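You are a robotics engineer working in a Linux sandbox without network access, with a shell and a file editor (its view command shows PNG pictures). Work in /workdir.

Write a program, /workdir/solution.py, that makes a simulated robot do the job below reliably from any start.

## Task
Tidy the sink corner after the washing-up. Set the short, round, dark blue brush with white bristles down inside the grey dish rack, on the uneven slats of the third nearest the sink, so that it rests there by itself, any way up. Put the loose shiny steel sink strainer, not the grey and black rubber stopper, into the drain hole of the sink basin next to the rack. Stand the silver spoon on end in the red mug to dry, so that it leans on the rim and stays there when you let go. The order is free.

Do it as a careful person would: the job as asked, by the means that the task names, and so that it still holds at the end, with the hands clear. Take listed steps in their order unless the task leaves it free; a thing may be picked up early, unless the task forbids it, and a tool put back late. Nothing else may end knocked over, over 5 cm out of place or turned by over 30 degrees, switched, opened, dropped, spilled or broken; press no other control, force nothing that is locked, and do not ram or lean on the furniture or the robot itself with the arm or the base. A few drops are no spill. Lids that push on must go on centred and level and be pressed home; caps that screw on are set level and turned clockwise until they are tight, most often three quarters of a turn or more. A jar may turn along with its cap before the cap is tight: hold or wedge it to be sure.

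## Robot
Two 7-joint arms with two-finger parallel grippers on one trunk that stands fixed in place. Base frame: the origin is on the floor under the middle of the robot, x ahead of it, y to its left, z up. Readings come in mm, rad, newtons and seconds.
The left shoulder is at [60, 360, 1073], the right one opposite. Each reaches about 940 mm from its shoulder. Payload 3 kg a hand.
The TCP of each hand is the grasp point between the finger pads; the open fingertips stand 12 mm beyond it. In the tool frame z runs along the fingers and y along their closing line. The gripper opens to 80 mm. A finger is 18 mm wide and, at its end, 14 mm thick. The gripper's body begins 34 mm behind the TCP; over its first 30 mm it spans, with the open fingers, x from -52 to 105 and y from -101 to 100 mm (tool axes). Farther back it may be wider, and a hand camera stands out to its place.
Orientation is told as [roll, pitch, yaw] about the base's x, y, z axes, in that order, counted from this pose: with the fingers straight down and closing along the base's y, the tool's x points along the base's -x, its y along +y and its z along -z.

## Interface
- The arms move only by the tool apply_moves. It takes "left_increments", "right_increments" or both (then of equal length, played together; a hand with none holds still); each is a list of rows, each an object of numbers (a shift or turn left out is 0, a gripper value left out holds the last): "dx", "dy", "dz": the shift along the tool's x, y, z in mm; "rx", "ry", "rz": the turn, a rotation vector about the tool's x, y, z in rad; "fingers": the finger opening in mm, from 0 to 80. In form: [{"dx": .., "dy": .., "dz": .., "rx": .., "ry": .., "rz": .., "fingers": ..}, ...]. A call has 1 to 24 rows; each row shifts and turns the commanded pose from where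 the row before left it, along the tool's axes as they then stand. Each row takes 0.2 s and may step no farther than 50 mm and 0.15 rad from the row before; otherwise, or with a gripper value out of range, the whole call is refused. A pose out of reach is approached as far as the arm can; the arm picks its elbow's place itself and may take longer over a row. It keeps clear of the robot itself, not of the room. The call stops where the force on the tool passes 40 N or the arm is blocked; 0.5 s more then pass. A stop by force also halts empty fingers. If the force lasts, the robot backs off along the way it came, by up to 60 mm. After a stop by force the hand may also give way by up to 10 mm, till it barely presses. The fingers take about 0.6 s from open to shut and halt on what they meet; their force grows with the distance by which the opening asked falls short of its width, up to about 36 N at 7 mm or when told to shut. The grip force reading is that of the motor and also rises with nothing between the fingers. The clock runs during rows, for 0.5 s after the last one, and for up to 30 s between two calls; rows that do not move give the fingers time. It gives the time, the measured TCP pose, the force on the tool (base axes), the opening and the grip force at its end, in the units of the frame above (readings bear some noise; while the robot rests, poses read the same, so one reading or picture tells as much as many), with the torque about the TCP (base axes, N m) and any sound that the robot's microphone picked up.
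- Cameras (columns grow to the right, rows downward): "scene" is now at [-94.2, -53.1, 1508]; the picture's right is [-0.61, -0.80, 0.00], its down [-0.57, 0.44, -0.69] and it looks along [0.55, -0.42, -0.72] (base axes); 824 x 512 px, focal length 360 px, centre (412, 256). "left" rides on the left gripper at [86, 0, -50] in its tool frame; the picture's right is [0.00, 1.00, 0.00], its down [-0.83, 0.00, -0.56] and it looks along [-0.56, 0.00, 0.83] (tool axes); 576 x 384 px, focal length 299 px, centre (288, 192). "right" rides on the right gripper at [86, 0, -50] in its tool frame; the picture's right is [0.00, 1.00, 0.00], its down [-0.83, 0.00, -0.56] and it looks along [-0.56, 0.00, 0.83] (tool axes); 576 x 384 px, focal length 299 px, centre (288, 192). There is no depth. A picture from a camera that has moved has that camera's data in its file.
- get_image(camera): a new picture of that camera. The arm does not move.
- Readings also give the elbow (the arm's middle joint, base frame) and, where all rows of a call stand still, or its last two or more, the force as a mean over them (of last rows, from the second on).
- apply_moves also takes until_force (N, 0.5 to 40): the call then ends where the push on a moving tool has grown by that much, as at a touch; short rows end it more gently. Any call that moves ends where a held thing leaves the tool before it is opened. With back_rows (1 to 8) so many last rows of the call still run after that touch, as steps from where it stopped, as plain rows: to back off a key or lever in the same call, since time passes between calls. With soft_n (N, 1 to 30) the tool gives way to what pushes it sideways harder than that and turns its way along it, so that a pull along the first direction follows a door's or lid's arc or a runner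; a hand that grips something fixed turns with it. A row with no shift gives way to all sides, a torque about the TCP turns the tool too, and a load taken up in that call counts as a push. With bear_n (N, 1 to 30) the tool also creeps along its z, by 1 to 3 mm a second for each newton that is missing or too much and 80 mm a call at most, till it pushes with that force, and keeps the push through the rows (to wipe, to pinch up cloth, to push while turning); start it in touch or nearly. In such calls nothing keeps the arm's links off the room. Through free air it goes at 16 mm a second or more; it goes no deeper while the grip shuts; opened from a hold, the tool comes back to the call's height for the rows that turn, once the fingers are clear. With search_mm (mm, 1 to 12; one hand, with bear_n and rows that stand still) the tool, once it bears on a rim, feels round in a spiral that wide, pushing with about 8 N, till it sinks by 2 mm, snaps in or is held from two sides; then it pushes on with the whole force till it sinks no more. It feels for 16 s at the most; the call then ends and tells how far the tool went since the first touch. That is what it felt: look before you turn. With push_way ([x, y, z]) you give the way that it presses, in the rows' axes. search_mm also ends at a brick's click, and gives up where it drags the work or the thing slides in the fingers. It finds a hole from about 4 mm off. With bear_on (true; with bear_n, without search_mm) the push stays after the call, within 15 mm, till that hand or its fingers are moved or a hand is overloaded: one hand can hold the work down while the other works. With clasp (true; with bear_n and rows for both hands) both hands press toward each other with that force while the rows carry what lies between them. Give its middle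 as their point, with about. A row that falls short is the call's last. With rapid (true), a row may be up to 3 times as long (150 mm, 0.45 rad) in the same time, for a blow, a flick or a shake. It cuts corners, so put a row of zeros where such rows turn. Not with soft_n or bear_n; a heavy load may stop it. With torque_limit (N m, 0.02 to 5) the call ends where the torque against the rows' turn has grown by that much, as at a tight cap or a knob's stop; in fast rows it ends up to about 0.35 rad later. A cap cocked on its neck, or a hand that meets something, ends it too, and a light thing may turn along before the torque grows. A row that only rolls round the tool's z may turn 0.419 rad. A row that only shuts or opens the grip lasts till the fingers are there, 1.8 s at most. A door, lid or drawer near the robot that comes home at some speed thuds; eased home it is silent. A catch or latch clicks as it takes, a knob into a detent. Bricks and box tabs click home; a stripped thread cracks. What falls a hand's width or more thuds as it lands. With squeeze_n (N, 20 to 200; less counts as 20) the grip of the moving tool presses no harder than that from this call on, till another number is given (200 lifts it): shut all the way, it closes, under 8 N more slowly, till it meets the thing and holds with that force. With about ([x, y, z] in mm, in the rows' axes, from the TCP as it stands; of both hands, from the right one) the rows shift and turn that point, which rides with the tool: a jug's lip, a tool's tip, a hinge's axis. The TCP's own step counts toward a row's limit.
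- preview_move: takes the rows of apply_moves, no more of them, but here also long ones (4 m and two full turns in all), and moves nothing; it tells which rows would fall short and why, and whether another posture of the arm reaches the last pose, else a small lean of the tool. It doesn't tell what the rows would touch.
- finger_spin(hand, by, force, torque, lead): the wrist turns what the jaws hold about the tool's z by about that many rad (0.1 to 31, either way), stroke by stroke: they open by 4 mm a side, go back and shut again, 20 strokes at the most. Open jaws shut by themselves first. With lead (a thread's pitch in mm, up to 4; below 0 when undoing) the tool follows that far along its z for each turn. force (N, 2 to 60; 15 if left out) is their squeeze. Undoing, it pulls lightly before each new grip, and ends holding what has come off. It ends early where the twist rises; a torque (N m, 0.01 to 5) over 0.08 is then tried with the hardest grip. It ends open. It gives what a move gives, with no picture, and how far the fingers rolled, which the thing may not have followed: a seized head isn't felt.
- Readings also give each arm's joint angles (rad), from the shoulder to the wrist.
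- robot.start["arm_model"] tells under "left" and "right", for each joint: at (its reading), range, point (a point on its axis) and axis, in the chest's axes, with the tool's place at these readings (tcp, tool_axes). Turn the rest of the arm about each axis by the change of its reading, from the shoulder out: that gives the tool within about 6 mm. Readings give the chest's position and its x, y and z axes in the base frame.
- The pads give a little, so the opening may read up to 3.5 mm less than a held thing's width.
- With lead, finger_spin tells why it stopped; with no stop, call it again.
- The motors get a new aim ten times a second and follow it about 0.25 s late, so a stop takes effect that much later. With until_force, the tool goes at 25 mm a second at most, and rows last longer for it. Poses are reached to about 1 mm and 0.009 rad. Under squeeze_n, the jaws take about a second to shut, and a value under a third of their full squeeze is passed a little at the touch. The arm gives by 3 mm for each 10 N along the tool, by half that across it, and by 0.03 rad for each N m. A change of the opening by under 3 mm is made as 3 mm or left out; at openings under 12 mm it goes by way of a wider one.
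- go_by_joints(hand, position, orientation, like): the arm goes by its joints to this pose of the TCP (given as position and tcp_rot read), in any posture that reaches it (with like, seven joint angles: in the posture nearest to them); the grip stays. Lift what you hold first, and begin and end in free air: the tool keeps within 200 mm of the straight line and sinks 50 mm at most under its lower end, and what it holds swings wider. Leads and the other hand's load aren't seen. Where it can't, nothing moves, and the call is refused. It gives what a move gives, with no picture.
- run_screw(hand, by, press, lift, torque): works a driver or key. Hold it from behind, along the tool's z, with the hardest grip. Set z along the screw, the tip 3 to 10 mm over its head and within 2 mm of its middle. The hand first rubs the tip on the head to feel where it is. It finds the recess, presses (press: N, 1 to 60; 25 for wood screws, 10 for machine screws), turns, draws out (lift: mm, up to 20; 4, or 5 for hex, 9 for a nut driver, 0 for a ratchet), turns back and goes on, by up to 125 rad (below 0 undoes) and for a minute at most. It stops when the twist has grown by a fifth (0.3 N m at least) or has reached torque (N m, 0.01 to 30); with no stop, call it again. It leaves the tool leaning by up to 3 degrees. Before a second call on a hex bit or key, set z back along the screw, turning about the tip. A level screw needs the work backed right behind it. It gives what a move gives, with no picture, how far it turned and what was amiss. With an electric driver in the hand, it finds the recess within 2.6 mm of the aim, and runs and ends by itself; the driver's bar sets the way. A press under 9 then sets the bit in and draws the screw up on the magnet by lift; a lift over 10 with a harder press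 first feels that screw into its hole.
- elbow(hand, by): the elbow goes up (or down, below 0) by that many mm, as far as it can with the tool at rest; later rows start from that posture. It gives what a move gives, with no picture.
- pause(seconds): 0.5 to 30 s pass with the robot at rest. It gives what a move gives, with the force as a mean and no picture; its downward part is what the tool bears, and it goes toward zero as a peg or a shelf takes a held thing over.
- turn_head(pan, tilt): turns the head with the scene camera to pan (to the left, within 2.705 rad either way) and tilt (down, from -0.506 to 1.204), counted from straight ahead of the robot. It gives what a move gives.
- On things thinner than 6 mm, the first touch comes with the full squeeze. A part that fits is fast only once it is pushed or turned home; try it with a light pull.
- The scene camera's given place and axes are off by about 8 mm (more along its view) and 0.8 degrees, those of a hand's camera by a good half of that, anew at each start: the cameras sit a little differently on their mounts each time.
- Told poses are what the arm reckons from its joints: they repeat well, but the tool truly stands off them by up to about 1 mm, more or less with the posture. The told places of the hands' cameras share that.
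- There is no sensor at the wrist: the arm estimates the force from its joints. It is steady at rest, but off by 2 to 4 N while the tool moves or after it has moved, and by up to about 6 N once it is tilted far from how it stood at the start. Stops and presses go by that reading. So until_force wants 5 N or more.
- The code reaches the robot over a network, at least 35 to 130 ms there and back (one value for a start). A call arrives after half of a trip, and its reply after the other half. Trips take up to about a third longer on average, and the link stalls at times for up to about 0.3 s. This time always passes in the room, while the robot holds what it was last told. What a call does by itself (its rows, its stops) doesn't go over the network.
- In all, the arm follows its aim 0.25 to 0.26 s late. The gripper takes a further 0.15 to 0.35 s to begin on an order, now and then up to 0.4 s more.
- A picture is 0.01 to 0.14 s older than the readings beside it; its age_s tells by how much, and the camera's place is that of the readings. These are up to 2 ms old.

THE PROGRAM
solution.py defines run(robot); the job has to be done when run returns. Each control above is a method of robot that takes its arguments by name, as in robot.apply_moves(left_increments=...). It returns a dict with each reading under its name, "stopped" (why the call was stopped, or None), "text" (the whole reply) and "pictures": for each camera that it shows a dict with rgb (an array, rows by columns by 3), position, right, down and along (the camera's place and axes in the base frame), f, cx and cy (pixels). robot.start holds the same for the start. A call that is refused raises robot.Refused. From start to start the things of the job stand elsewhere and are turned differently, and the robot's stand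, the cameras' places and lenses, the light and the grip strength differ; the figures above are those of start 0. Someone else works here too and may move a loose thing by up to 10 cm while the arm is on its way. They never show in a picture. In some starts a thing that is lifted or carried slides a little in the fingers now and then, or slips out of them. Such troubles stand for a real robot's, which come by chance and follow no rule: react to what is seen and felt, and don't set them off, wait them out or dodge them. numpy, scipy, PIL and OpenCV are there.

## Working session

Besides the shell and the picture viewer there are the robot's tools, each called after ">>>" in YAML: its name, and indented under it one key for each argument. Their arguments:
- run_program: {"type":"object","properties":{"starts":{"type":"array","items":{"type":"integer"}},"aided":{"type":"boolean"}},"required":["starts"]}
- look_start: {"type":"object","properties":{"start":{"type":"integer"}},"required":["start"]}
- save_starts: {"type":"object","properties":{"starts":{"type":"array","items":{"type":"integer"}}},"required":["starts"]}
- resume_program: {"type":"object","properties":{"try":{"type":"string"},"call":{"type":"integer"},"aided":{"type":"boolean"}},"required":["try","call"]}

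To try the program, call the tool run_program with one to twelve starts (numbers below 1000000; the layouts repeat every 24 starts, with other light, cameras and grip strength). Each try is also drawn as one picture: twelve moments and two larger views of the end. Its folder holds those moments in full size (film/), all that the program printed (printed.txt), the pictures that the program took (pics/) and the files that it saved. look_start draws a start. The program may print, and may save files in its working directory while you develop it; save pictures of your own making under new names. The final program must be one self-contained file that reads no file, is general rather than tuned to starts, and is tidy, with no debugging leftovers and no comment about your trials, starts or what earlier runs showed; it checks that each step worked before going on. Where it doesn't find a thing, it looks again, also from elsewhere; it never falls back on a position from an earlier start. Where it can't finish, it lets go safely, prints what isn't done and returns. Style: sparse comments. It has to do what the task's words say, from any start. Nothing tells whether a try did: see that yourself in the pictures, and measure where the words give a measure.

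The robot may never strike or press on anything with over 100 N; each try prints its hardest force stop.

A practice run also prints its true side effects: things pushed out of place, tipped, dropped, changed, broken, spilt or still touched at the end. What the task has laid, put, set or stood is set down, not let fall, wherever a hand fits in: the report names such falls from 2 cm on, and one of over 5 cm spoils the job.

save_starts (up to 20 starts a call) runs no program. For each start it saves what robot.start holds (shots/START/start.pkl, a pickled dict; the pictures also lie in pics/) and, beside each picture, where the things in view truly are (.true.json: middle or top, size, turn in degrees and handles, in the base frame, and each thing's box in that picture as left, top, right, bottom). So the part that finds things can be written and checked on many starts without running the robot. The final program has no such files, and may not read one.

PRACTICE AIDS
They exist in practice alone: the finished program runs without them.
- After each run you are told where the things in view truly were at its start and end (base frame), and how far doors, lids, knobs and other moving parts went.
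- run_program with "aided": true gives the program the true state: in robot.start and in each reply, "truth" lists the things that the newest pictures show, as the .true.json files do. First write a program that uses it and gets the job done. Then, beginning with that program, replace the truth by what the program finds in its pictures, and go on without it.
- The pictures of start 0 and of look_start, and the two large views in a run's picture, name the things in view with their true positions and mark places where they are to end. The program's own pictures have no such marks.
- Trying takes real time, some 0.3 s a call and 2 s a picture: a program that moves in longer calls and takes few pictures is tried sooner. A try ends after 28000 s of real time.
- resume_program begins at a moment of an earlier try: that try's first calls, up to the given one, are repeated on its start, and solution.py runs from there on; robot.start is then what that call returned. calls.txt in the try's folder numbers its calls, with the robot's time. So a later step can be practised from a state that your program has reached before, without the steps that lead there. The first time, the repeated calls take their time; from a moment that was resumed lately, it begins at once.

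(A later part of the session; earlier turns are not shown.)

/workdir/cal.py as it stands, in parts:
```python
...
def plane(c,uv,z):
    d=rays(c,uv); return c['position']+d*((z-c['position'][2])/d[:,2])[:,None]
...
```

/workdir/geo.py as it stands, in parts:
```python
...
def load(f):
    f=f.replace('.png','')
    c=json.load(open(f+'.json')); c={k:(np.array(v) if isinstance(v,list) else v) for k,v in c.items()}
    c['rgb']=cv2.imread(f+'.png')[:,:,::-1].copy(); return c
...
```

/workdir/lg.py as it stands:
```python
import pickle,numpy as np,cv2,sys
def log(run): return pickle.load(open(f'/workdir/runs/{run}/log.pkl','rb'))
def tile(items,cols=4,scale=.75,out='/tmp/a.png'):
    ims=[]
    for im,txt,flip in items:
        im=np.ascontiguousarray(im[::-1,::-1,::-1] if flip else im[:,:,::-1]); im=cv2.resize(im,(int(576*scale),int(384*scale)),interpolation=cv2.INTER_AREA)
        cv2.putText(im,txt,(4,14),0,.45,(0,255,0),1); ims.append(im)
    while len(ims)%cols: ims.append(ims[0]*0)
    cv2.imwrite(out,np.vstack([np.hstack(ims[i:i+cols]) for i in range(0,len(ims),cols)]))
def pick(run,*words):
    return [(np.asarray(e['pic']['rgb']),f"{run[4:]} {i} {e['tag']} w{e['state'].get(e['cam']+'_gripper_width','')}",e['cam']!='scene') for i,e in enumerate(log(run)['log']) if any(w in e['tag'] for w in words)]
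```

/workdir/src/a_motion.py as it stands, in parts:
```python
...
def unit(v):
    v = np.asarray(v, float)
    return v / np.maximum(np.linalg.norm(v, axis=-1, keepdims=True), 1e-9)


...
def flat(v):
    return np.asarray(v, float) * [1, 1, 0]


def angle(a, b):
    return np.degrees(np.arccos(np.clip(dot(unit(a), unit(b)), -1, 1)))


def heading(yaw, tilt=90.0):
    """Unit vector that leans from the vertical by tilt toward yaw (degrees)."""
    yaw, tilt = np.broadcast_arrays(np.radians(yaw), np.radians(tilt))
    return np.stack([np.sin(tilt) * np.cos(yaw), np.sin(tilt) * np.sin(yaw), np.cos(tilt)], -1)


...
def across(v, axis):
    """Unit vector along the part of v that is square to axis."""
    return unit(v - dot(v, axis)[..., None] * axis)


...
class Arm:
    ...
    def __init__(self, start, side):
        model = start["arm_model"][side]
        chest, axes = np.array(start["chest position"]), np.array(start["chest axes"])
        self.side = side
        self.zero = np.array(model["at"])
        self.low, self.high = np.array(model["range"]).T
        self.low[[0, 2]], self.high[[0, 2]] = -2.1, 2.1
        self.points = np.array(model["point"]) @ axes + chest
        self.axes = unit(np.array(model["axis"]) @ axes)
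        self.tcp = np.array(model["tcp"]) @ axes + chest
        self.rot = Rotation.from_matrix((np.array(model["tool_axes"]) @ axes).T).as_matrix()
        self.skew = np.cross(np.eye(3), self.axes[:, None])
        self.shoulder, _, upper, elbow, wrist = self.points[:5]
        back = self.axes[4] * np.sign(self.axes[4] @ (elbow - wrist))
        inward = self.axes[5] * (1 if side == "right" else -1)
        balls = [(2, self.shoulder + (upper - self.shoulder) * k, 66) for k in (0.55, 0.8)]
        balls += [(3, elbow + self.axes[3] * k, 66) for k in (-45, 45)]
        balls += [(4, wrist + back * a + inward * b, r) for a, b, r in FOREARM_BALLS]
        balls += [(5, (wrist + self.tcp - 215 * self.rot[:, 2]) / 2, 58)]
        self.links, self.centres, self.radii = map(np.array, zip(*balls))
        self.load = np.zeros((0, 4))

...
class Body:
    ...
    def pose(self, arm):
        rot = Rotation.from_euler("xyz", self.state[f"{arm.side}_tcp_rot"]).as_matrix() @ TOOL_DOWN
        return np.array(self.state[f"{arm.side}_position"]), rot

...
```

View /tmp/a.png

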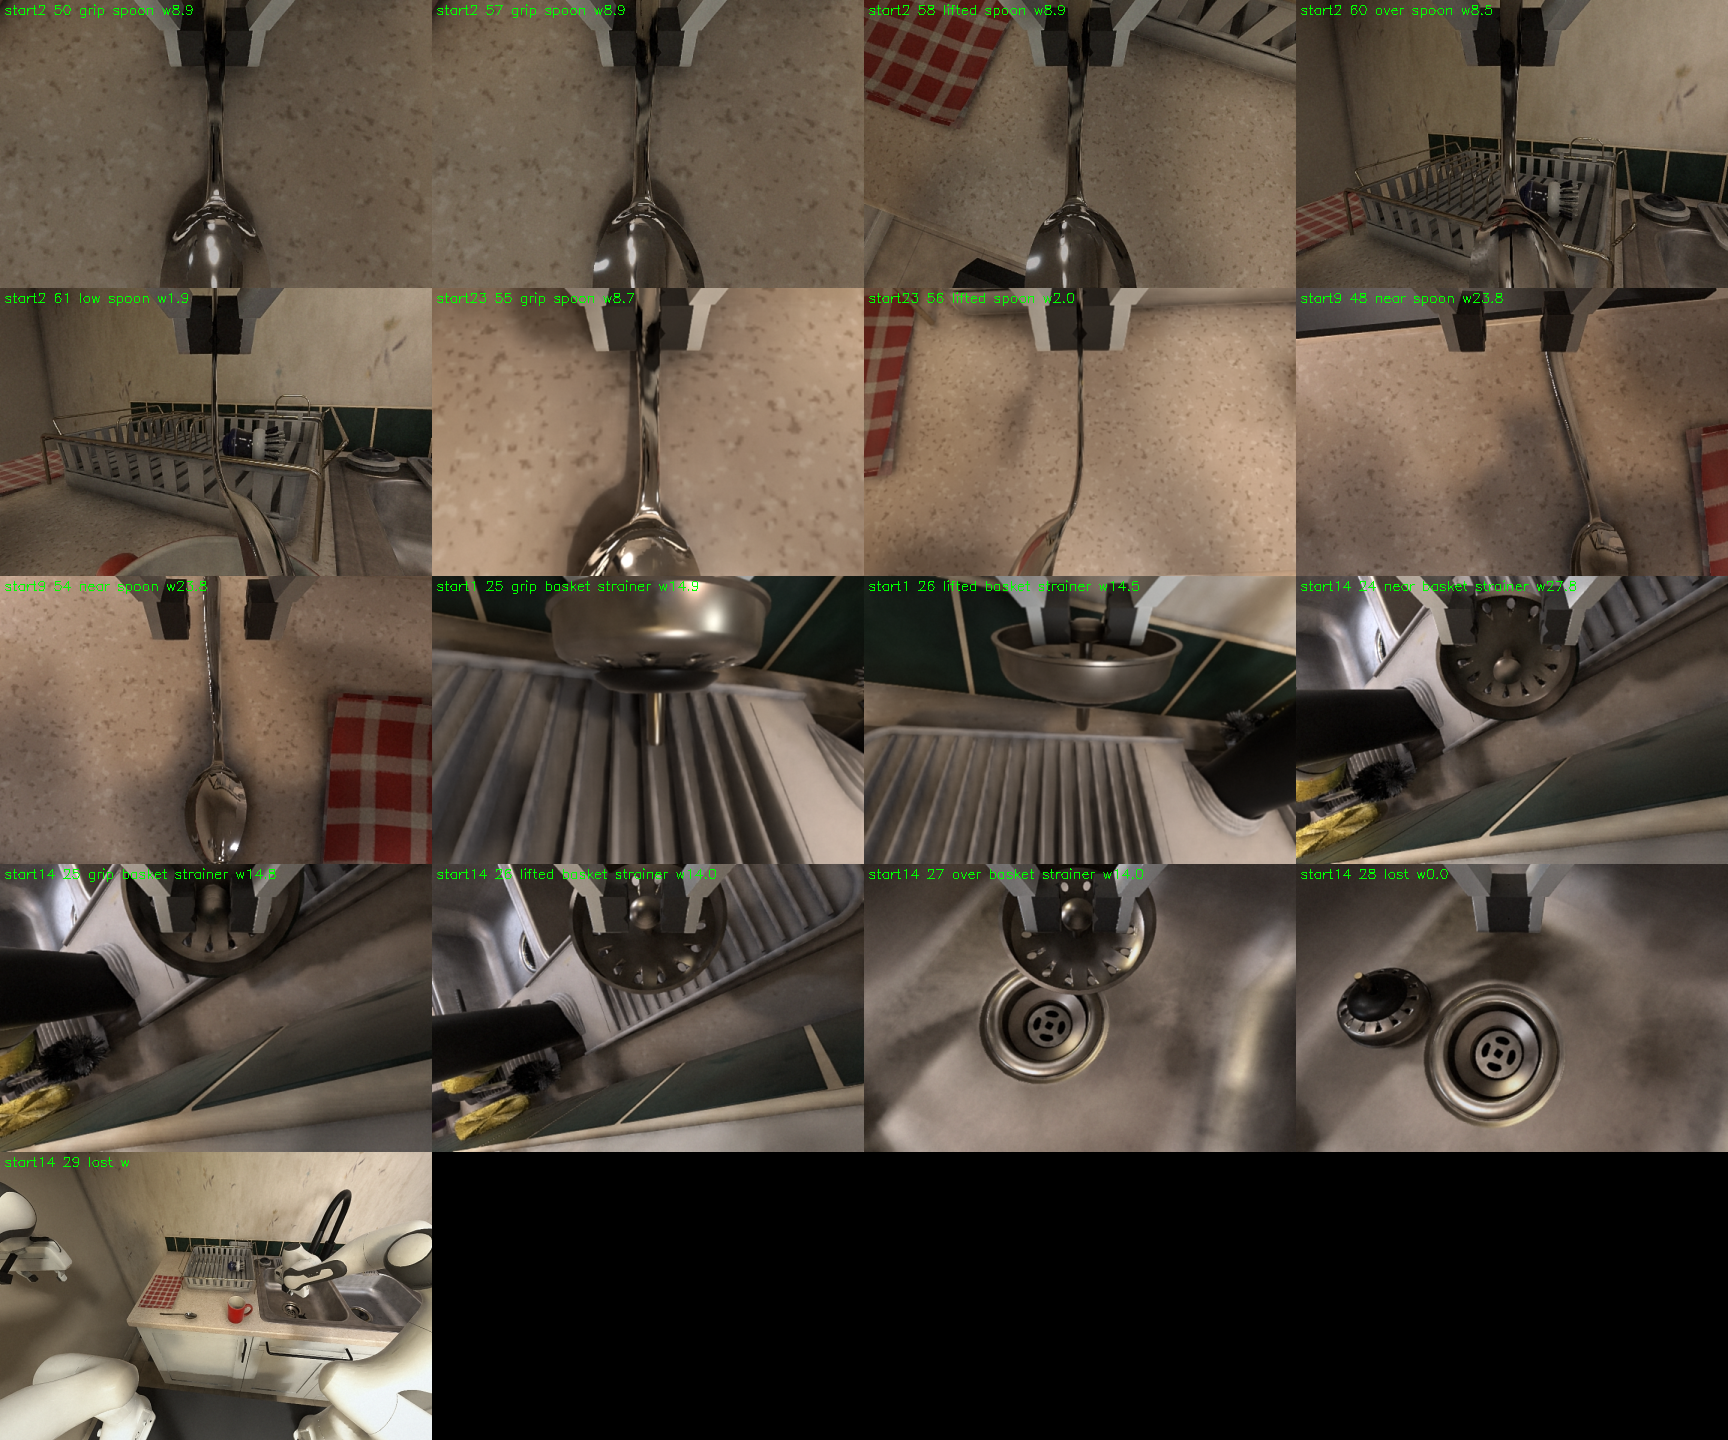

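```bash
cd /workdir && cat > src/b_vision.py <<'EOF'


# ---------------------------------------------------------------- pictures

Pose = namedtuple("Pose", "at rot")
Fit = namedtuple("Fit", "at rot score")


def blur(image, sigma):
    return cv2.GaussianBlur(image, (0, 0), sigma)


def sample(image, uv):
    uv = (uv - 0.5).astype(np.float32)
    return cv2.remap(image, uv, None, cv2.INTER_LINEAR, borderValue=0)


class Picture:
    """A picture with its camera, and the edges and tints that models are matched to."""

    def __init__(self, data, mount=np.zeros(6)):
        self.data = data
        self.told = Rotation.from_matrix(np.array([data["right"], data["down"], data["along"]]).T).as_matrix()
        self.centre = np.array([data["cx"], data["cy"]], np.float32)
        self.f = float(data["f"])
        self.fields = {}
        self.mount(mount)

    def mount(self, offset):
        """Correct the camera's place by a shift (mm) and a turn (mrad) in its own axes."""
        self.eye = self.data["position"] + self.told @ offset[:3]
        self.axes = self.told @ Rotation.from_rotvec(offset[3:6] / 1000).as_matrix()

    def project(self, points):
        local = (points - self.eye) @ self.axes
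        return self.centre + self.f * local[..., :2] / np.maximum(local[..., 2:], 1)

    def shows(self, points, border=8):
        return (np.abs(self.project(points) - self.centre) < self.centre - border).all(-1)

    def on_level(self, uv, z):
        rays = np.c_[(uv - self.centre) / self.f, np.ones(len(uv))] @ self.axes.T
        return self.eye + rays * (z - self.eye[2]) / rays[:, 2:]

    @functools.cached_property
    def logs(self):
        rgb = np.asarray(self.data["rgb"], np.float32)
        return np.log(blur(rgb, 0.7) + 0.12 * rgb.mean())

    @functools.cached_property
    def edges(self):
        """Each pixel's edge as the cosine and sine of twice its direction, times its clearness."""
        gx, gy = (cv2.Scharr(self.logs, -1, *order) / 32 for order in ((1, 0), (0, 1)))
        double = np.dstack([(gx * gx - gy * gy).mean(2), (2 * gx * gy).mean(2)])
        power = np.linalg.norm(double, axis=2)
        size = np.sqrt(power)
        clear = size / (cv2.dilate(size, np.ones((3, 3))) + max(1.5 * np.median(size), 0.012))
        return double * (clear ** 2 / (power + 1e-9))[..., None]

    @functools.cached_property
    def tints(self):
        """How blue, how red and how light each pixel is."""
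        r, g, b = np.moveaxis(self.logs, 2, 0)
        light = self.logs.mean(2)
        blue = b - np.maximum(r, g)
        red = r - np.maximum(g, b)
        return np.dstack([np.clip((blue - np.median(blue) - 0.2) / 0.2, 0, 1),
                          np.clip((red - 0.45) / 0.35, 0, 1),
                          np.tanh((light - cv2.blur(light, (81, 81))) / 0.5)])

    def field(self, reach):
        """Edges and tints, spread so that they are felt from about reach pixels away."""
        level = int(np.clip(np.round(2 * np.log2(reach / 0.6)), 0, 9))
        if level not in self.fields:
            sigma = 0.6 * 2 ** (level / 2)
            edges = blur(self.edges, sigma) * np.float32(np.hypot(1.2, sigma) * 1.2)
            size = np.linalg.norm(edges, axis=2, keepdims=True) + 1e-6
            self.fields[level] = edges * np.tanh(size) / size, blur(self.tints, sigma / 2)
        return self.fields[level]


def mount_offset(pictures, middle):
    """A hand camera's offset on its mount, from the speckles of the counter seen from several sides."""
    scale, half, patch, play = 0.8, 170, 20, 26
    steps = np.arange(-half, half, scale)
    grid = np.dstack([*np.meshgrid(middle[0] + steps, middle[1] + steps, indexing="ij"),
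                      np.full((len(steps),) * 2, COUNTER_Z)])
    maps = []
    for picture in pictures:
        grey = sample(picture.logs.mean(2), picture.project(grid))
        maps.append((np.clip(blur(grey, 1) - blur(grey, 5), -0.08, 0.08), picture.shows(grid, 30)))
    pairs = []
    spots = list(itertools.product(range(patch + play, len(steps) - patch - play, 22), repeat=2))
    for a, b in itertools.combinations(range(len(pictures)), 2):
        found = []
        for i, j in spots:
            if not (maps[a][1][i, j] and maps[b][1][i, j]):
                continue
            window, piece = (maps[k][0][i - n:i + n + 1, j - n:j + n + 1] for k, n in ((b, patch + play), (a, patch)))
            match = cv2.matchTemplate(window, piece, cv2.TM_CCOEFF_NORMED)
            u, v = np.unravel_index(match.argmax(), match.shape)
            rivals = match.copy()
            rivals[max(u - 4, 0):u + 5, max(v - 4, 0):v + 5] = 0
            if match[u, v] > max(0.5, rivals.max() / 0.7) and 0 < min(u, v) and max(u, v) < 2 * play:
                fine = [(lo - hi) / (2 * (lo - 2 * mid + hi))
                        for lo, mid, hi in (match[u - 1:u + 2, v], match[u, v - 1:v + 2])]
                shift = np.array([u - play + fine[0], v - play + fine[1], 0]) * scale
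                found.append((pictures[a].project(grid[i, j]), pictures[b].project(grid[i, j] + shift)))
        if len(found) > 3:
            pairs.append((pictures[a], pictures[b], np.array(found)))
    if len(pairs) < 3:
        return None

    def misses(x):
        for picture in pictures:
            picture.mount(x)
        apart = [(a.on_level(uv[:, 0], x[6]) - b.on_level(uv[:, 1], x[6]))[:, :2].ravel() for a, b, uv in pairs]
        return np.concatenate([*apart, x[:3] / 12, x[3:6] / 16, [x[6] - COUNTER_Z]])

    solved = least_squares(misses, np.r_[np.zeros(6), COUNTER_Z], loss="cauchy", f_scale=2)
    solved = least_squares(misses, solved.x, loss="cauchy", f_scale=0.4)
    DEBUG.append((len(solved.fun) // 2, len(pairs), np.median(np.abs(misses(solved.x))), solved.x[6]))
    return solved.x[:6] if np.median(np.abs(misses(solved.x))) < 0.35 else None


# ---------------------------------------------------------------- shapes

BLUE, RED, LIGHT = np.eye(3)
Look = namedtuple("Look", "points tangents weights spots tints")


def trace(points, step, weight=1.0):
    """Points along a line of corners, with their directions and weights."""
    points = np.array(points, float)
    run = np.r_[0, np.cumsum(np.linalg.norm(np.diff(points, axis=0), axis=1))]
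    n = max(round(run[-1] / step), 1)
    at = (np.arange(n) + 0.5) * run[-1] / n
    ahead, middle, behind = (np.stack([np.interp(at + d, run, c) for c in points.T], 1) for d in (1, 0, -1))
    return middle, unit(ahead - behind), np.full(n, weight)


def ring(radius, z):
    return heading(np.linspace(0, 360, 73)) * radius + UP * z


def frame(x0, x1, y0, y1, z, rounding):
    corners = [(x1 - rounding, y1 - rounding), (x0 + rounding, y1 - rounding),
               (x0 + rounding, y0 + rounding), (x1 - rounding, y0 + rounding)]
    line = np.vstack([[x, y, z] + rounding * heading(90 * k + np.linspace(0, 90, 7))
                      for k, (x, y) in enumerate(corners)])
    return np.vstack([line, line[0]])


class Outline:
    """A shape whose edges are the same from every side."""

    def __init__(self, traces, spots=(), tints=()):
        points, tangents, weights = map(np.concatenate, zip(*traces))
        self.look = Look(points, tangents, weights / weights.sum(),
                         np.reshape(spots, (-1, 3)), np.reshape(tints, (-1, 3)) / max(len(spots), 1))

    def seen(self, eye, at, rot, alike):
        yield np.arange(len(at)), rot, self.look


class Turned:
    """A shape turned about z; its profile lists radius, height, crease and the tint up to the next point."""

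    def __init__(self, profile, step, colour):
        self.rh = np.array([p[:2] for p in profile], float)
        self.creases = [p[2] for p in profile]
        self.tints = [p[3] if len(p) > 3 else None for p in profile]
        self.step, self.colour = step, colour
        self.solid = np.zeros((800, 320), np.uint8)
        cv2.fillPoly(self.solid, [np.int32(self.rh * 4 + [0, 400])], 1)

    def visible(self, points, normals, eye):
        path = (points + 0.6 * normals)[:, None] + unit(eye - points)[:, None] * np.geomspace(1, 130, 70)[:, None]
        cells = np.stack([np.hypot(path[..., 0], path[..., 1]), path[..., 2]], -1) * 4 + [0, 400]
        return ~sample(self.solid, cells).any(1)

    @functools.cache
    def look(self, polar, distance):
        """The creases, outlines and tinted spots that show from an eye in the x-z plane."""
        eye = heading(0, polar) * distance
        runs = np.diff(self.rh, axis=0)
        outward = unit(runs[:, ::-1] * [1, -1])
        edges, spots = [], []
        for k, (r, h) in enumerate(self.rh):
            if self.creases[k]:
                points, tangents, weights = trace(ring(r, h), self.step, self.creases[k])
                nr, nh = unit(outward[k - 1] + outward[k])
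                edges.append((points, tangents, weights, unit(flat(points)) * nr + UP * nh))
        for k, (nr, nh) in enumerate(outward):
            (r0, h0), (r1, h1) = self.rh[k:k + 2]
            graze = (nr * r0 + nh * (h0 - eye[2])) / (nr * eye[0] + 1e-9)
            for side in (1, -1) if abs(graze) < 1 and nr > 0 else ():
                out = np.array([graze, side * np.sqrt(1 - graze ** 2), 0])
                length = np.linalg.norm(runs[k])
                points, tangents, weights = trace([out * r0 + UP * h0, out * r1 + UP * h1], self.step)
                edges.append((points, tangents, weights * length / len(points) / self.step,
                              np.tile(out * nr + UP * nh, (len(points), 1))))
            if self.tints[k] is not None:
                for r, h in trace(self.rh[k:k + 2], 2 * self.step)[0]:
                    points = trace(ring(r, h), 2 * self.step)[0]
                    normals = unit(flat(points)) * nr + UP * nh
                    facing = dot(normals, unit(eye - points))
                    shown = (facing > 0.15) & self.visible(points, normals, eye)
                    spots.append((points[shown], np.outer(facing[shown], self.tints[k]) * min(np.linalg.norm(runs[k]), 9)))
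        points, tangents, weights, normals = map(np.concatenate, zip(*edges))
        weights = weights * np.linalg.norm(np.cross(tangents, unit(eye - points)), axis=1)
        shown = self.visible(points, normals, eye)
        places, tints = map(np.concatenate, zip(*spots))
        return Look(points[shown], tangents[shown], weights[shown] / weights[shown].sum(),
                    places, tints * self.colour / (np.abs(tints).sum() + 20))

    def seen(self, eye, at, rot, alike):
        axis, toward = rot[:, :, 2], eye - at
        near = across(toward + 1e-3, axis)
        facing = np.stack([near, np.cross(axis, near), axis], -1)
        coarse = 3 if alike else 10
        keys = np.round(angle(toward, axis) / coarse) * coarse * 100 + np.round(4 * np.log(np.linalg.norm(toward, axis=1)))
        for key in keys[:1] if alike else np.unique(keys):
            group = np.arange(len(at)) if alike else np.flatnonzero(keys == key)
            yield group, facing[group], self.look(key // 100, np.exp(key % 100 / 4))


def match(shape, pictures, at, rot, reach, thin=1, alike=False):
    """How well each pose of a shape agrees with each picture, to within reach mm."""
    scores = np.zeros((len(pictures), len(at)))
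    for picture, score in zip(pictures, scores):
        shown = np.flatnonzero(picture.shows(at, -150))
        if not len(shown):
            continue
        depth = np.median((at[shown] - picture.eye) @ picture.axes[:, 2])
        edges, tints = picture.field(reach * picture.f / max(depth, 50))
        for part in np.array_split(shown, len(shown) // 20000 + 1):
            for group, facing, look in shape.seen(picture.eye, at[part], rot[part], alike):
                group = part[group]
                turned = (picture.axes.T @ facing).astype(np.float32).swapaxes(0, 1)
                origin = ((at[group] - picture.eye) @ picture.axes).astype(np.float32).T[:, :, None]

                def pixels(points):
                    x, y, z = turned @ points.T.astype(np.float32) + origin
                    z = np.maximum(z, 1)
                    return x / z, y / z, np.stack([x / z, y / z], -1) * picture.f + picture.centre

                x, y, uv = pixels(look.points[::thin])
                tx, ty, tz = turned @ look.tangents[::thin].T.astype(np.float32)
                du, dv = tx - x * tz, ty - y * tz
                edge = sample(edges, uv)
                agree = (edge[..., 0] * (dv * dv - du * du) - edge[..., 1] * 2 * du * dv) / (du * du + dv * dv + 1e-6)
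                score[group] = agree @ look.weights[::thin] * thin
                if len(look.spots):
                    tint = sample(tints, pixels(look.spots[::thin])[2])
                    score[group] += np.einsum("nmk,mk->n", tint, look.tints[::thin]) * thin
    return scores


def refine(shape, pictures, pose, spread, axes=np.eye(3), reaches=(4, 2, 1, 0.5)):
    """Climb from a pose to the best fit; spread gives the play along and about axes in mm and degrees."""
    def place(x):
        x = x * spread
        spin = Rotation.from_rotvec(x[:, 3:] @ axes.T, degrees=True).as_matrix()
        return pose.at + x[:, :3] @ axes.T, spin @ pose.rot

    mean, root = np.zeros(6), np.eye(6)
    for reach in np.repeat(reaches, 4):
        x = mean + rng.normal(size=(110, 6)) @ root.T
        x[0] = mean
        score = match(shape, pictures, *place(x), reach, alike=True).mean(0) - 0.002 * (x ** 2).sum(1)
        best = x[np.argsort(-score)[:12]]
        root = np.linalg.cholesky(0.4 * root @ root.T + 0.05 * (best - mean).T @ (best - mean))
        mean = best.mean(0)
    at, rot = place(mean[None])
    return Fit(at[0], rot[0], match(shape, pictures, at, rot, reaches[-1], alike=True).mean())


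def shortlist(shape, pictures, at, rot, count, reach=4):
    """The best of many poses, no two alike."""
    keep = np.argsort(-match(shape, pictures, at, rot, reach * 1.3, thin=5).sum(0))[:max(len(at) // 25, 1500)]
    at, rot = at[keep], rot[keep]
    score = match(shape, pictures, at, rot, reach).mean(0)
    found = []
    while len(found) < count and np.isfinite(score.max()):
        i = score.argmax()
        found.append(Pose(at[i], rot[i]))
        score[(np.linalg.norm(at - at[i], axis=1) < 5 * reach) & (np.abs(rot - rot[i]).max((1, 2)) < 0.7)] = -np.inf
    return found


def spread_out(middle, half, step):
    xs, ys = (np.arange(-h, h + 1, step) for h in np.broadcast_to(half, 2))
    return flat(middle) + np.array([(x, y, 0) for x in xs for y in ys], float)
EOF
cat > src/things.py <<'EOF'
BRUSH_SHAPE = Turned([(0, -55, 0, BLUE), (10, -53.5, 0, BLUE), (16.5, -50, 0, BLUE), (19, -44.5, 0), (19, -41.5, 0.5, BLUE),
                      (27, -41, 0, BLUE), (29.3, -38, 0, BLUE), (29.3, -32, 0.7, -LIGHT), (24, -17, 0, -LIGHT),
                      (22.5, -10, 0, -LIGHT), (23, -4, 0.7, LIGHT), (27, -2.5, 0, LIGHT), (29.5, 3, 0, LIGHT),
                      (29.5, 10, 0, LIGHT), (27, 15, 0.7), (22, 16.5, 0), (0, 17, 0)], 3.5, 0.6)
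STRAINER_SHAPE = Turned([(0, -28.5, 0), (3, -28.5, 0), (3, -7, 0, -LIGHT), (14, -6.3, 0, -LIGHT), (21, -3.5, 0, -LIGHT),
                         (24, -1, 0.8), (23, 0.5, 0), (33, 3.5, 0), (36.3, 6, 0.4), (37.3, 10, 0), (37.8, 20, 0), (38.8, 21, 1),
                         (37, 21.3, 0), (36, 8, 0), (24, 2, 0), (2.5, 1, 0), (2.5, 19.5, 0), (7.5, 21, 0), (7.5, 24, 1), (4, 27.5, 0),
                         (0, 28, 0)], 3.5, 0.1)
MUG_SHAPE = Turned([(0, -47, 0), (32, -47, 0.5, RED), (37, -41, 0, RED), (39, -20, 0, RED), (39, 46, 0), (38.5, 47.5, 1), (35.5, 47.5, 0.5, -RED),
                    (34, -30, 0, -RED), (26, -40, 0), (0, -40, 0)], 5, 0.7)
SPOON_SIDE = [(-94.5, 0, -7), (-92, 4, -7), (-80, 6, -7.5), (-70, 6, -7), (-50, 5.5, -4.5), (-25, 4.5, -0.5), (0, 3.3, 4.5), (15, 2.7, 7),
              (26, 2.8, 7.5), (33, 4.5, 6), (38, 11, 4.5), (46, 16, 4), (56, 19, 4), (65, 19.5, 4), (76, 17.5, 4), (86, 12.5, 4), (92, 6.5, 4), (94.5, 0, 4)]
SPOON_SHAPE = Outline([trace(np.array(SPOON_SIDE) * [1, side, 1], 4) for side in (1, -1)])
DRAIN_SHAPE = Outline([trace(ring(r, z), 5, w) for r, z, w in ((63.5, 757, 1), (57, 758.5, 1), (43.5, 756.5, 0.5), (24, 729, 0.5))])
EOF
cat > vt.py <<'EOF'
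import sys,pickle,time,glob,os
DEBUG=[]
for f in ('a_motion','b_vision','things'): exec(open(f'/workdir/src/{f}.py').read())
from lg import log,tile
np.set_printoptions(suppress=True,precision=1,linewidth=170)
RUNS=sorted(os.path.basename(os.path.dirname(f)) for f in glob.glob('/workdir/runs/*/log.pkl'))
def data(e): return {k:(np.array(v) if isinstance(v,list) else v) for k,v in e['pic'].items()}
def mounts(run,L):
    f=f'/workdir/runs/{run}/mount.pkl'
    if os.path.exists(f): return pickle.load(open(f,'rb'))
    D=L['D']; m={'scene':np.zeros(6)}
    m['right']=mount_offset([Picture(data(e)) for e in L['log'] if e['tag']=='counter'],D+[-160,460,0])
    P=[e for e in L['log'] if e['cam']=='left' and e['tag'] in('find spoon','find mug')]
    m['left']=mount_offset([Picture(data(e)) for e in P],D+[-180,470,0]) if P else None
    pickle.dump(m,open(f,'wb')); return m
def pics(L,m,f): return [(Picture(data(e),m[e['cam']] if m[e['cam']] is not None else np.zeros(6)),e) for e in L['log'] if f(e)]
def overlay(P,shape,pose,half=70,size=288,g=.6):
    uv=P.project(pose.at); z=(pose.at-P.eye)@P.axes[:,2]; s=size/(2*half*P.f/max(z,60))
    M=np.array([[-s,0,size/2+s*(uv[0]-.5)],[0,-s,size/2+s*(uv[1]-.5)]])
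    rgb=np.asarray(P.data['rgb']); im=cv2.warpAffine((255*np.clip(rgb[:,:,::-1]/np.percentile(rgb,99),0,1)**g).astype(np.uint8),M,(size,size),flags=cv2.INTER_CUBIC)
    for _,f,look in shape.seen(P.eye,pose.at[None],pose.rot[None],True):
        for p in (P.project(pose.at+look.points@f[0].T)-.5)@M[:,:2].T+M[:,2]:
            if 0<=p[0]<size-1 and 0<=p[1]<size-1: im[int(round(p[1])),int(round(p[0]))]=(0,255,0)
    return im
def sheet(ims,cols=6):
    ims=list(ims)
    while len(ims)%cols: ims.append(ims[0]*0)
    cv2.imwrite('/tmp/a.png',np.vstack([np.hstack(ims[i:i+cols]) for i in range(0,len(ims),cols)]))
EOF
cat > t2.py <<'EOF'
exec(open('/workdir/vt.py').read())
for run in RUNS:
    L=log(run); t=time.time(); DEBUG.clear(); m=mounts(run,L); D=L['D']
    P=[p for p,e in pics(L,m,lambda e:e['tag']=='drain')]
    f=refine(DRAIN_SHAPE,P,Pose(D+[3,-2,0],np.eye(3)),np.array([5,5,2,0,0,0]))
    print(run,m['right'],m['left'],np.round(DEBUG,2).tolist(),round(time.time()-t,1),'drain',f.at-D,round(f.score,2))
EOF
python3 t2.py
```

```text
Traceback (most recent call last):
  File "/workdir/t2.py", line 3, in <module>
    L=log(run); t=time.time(); DEBUG.clear(); m=mounts(run,L); D=L['D']
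                                                ~~~~~~^^^^^^^
  File "<string>", line 11, in mounts
TypeError: list indices must be integers or slices, not str
```

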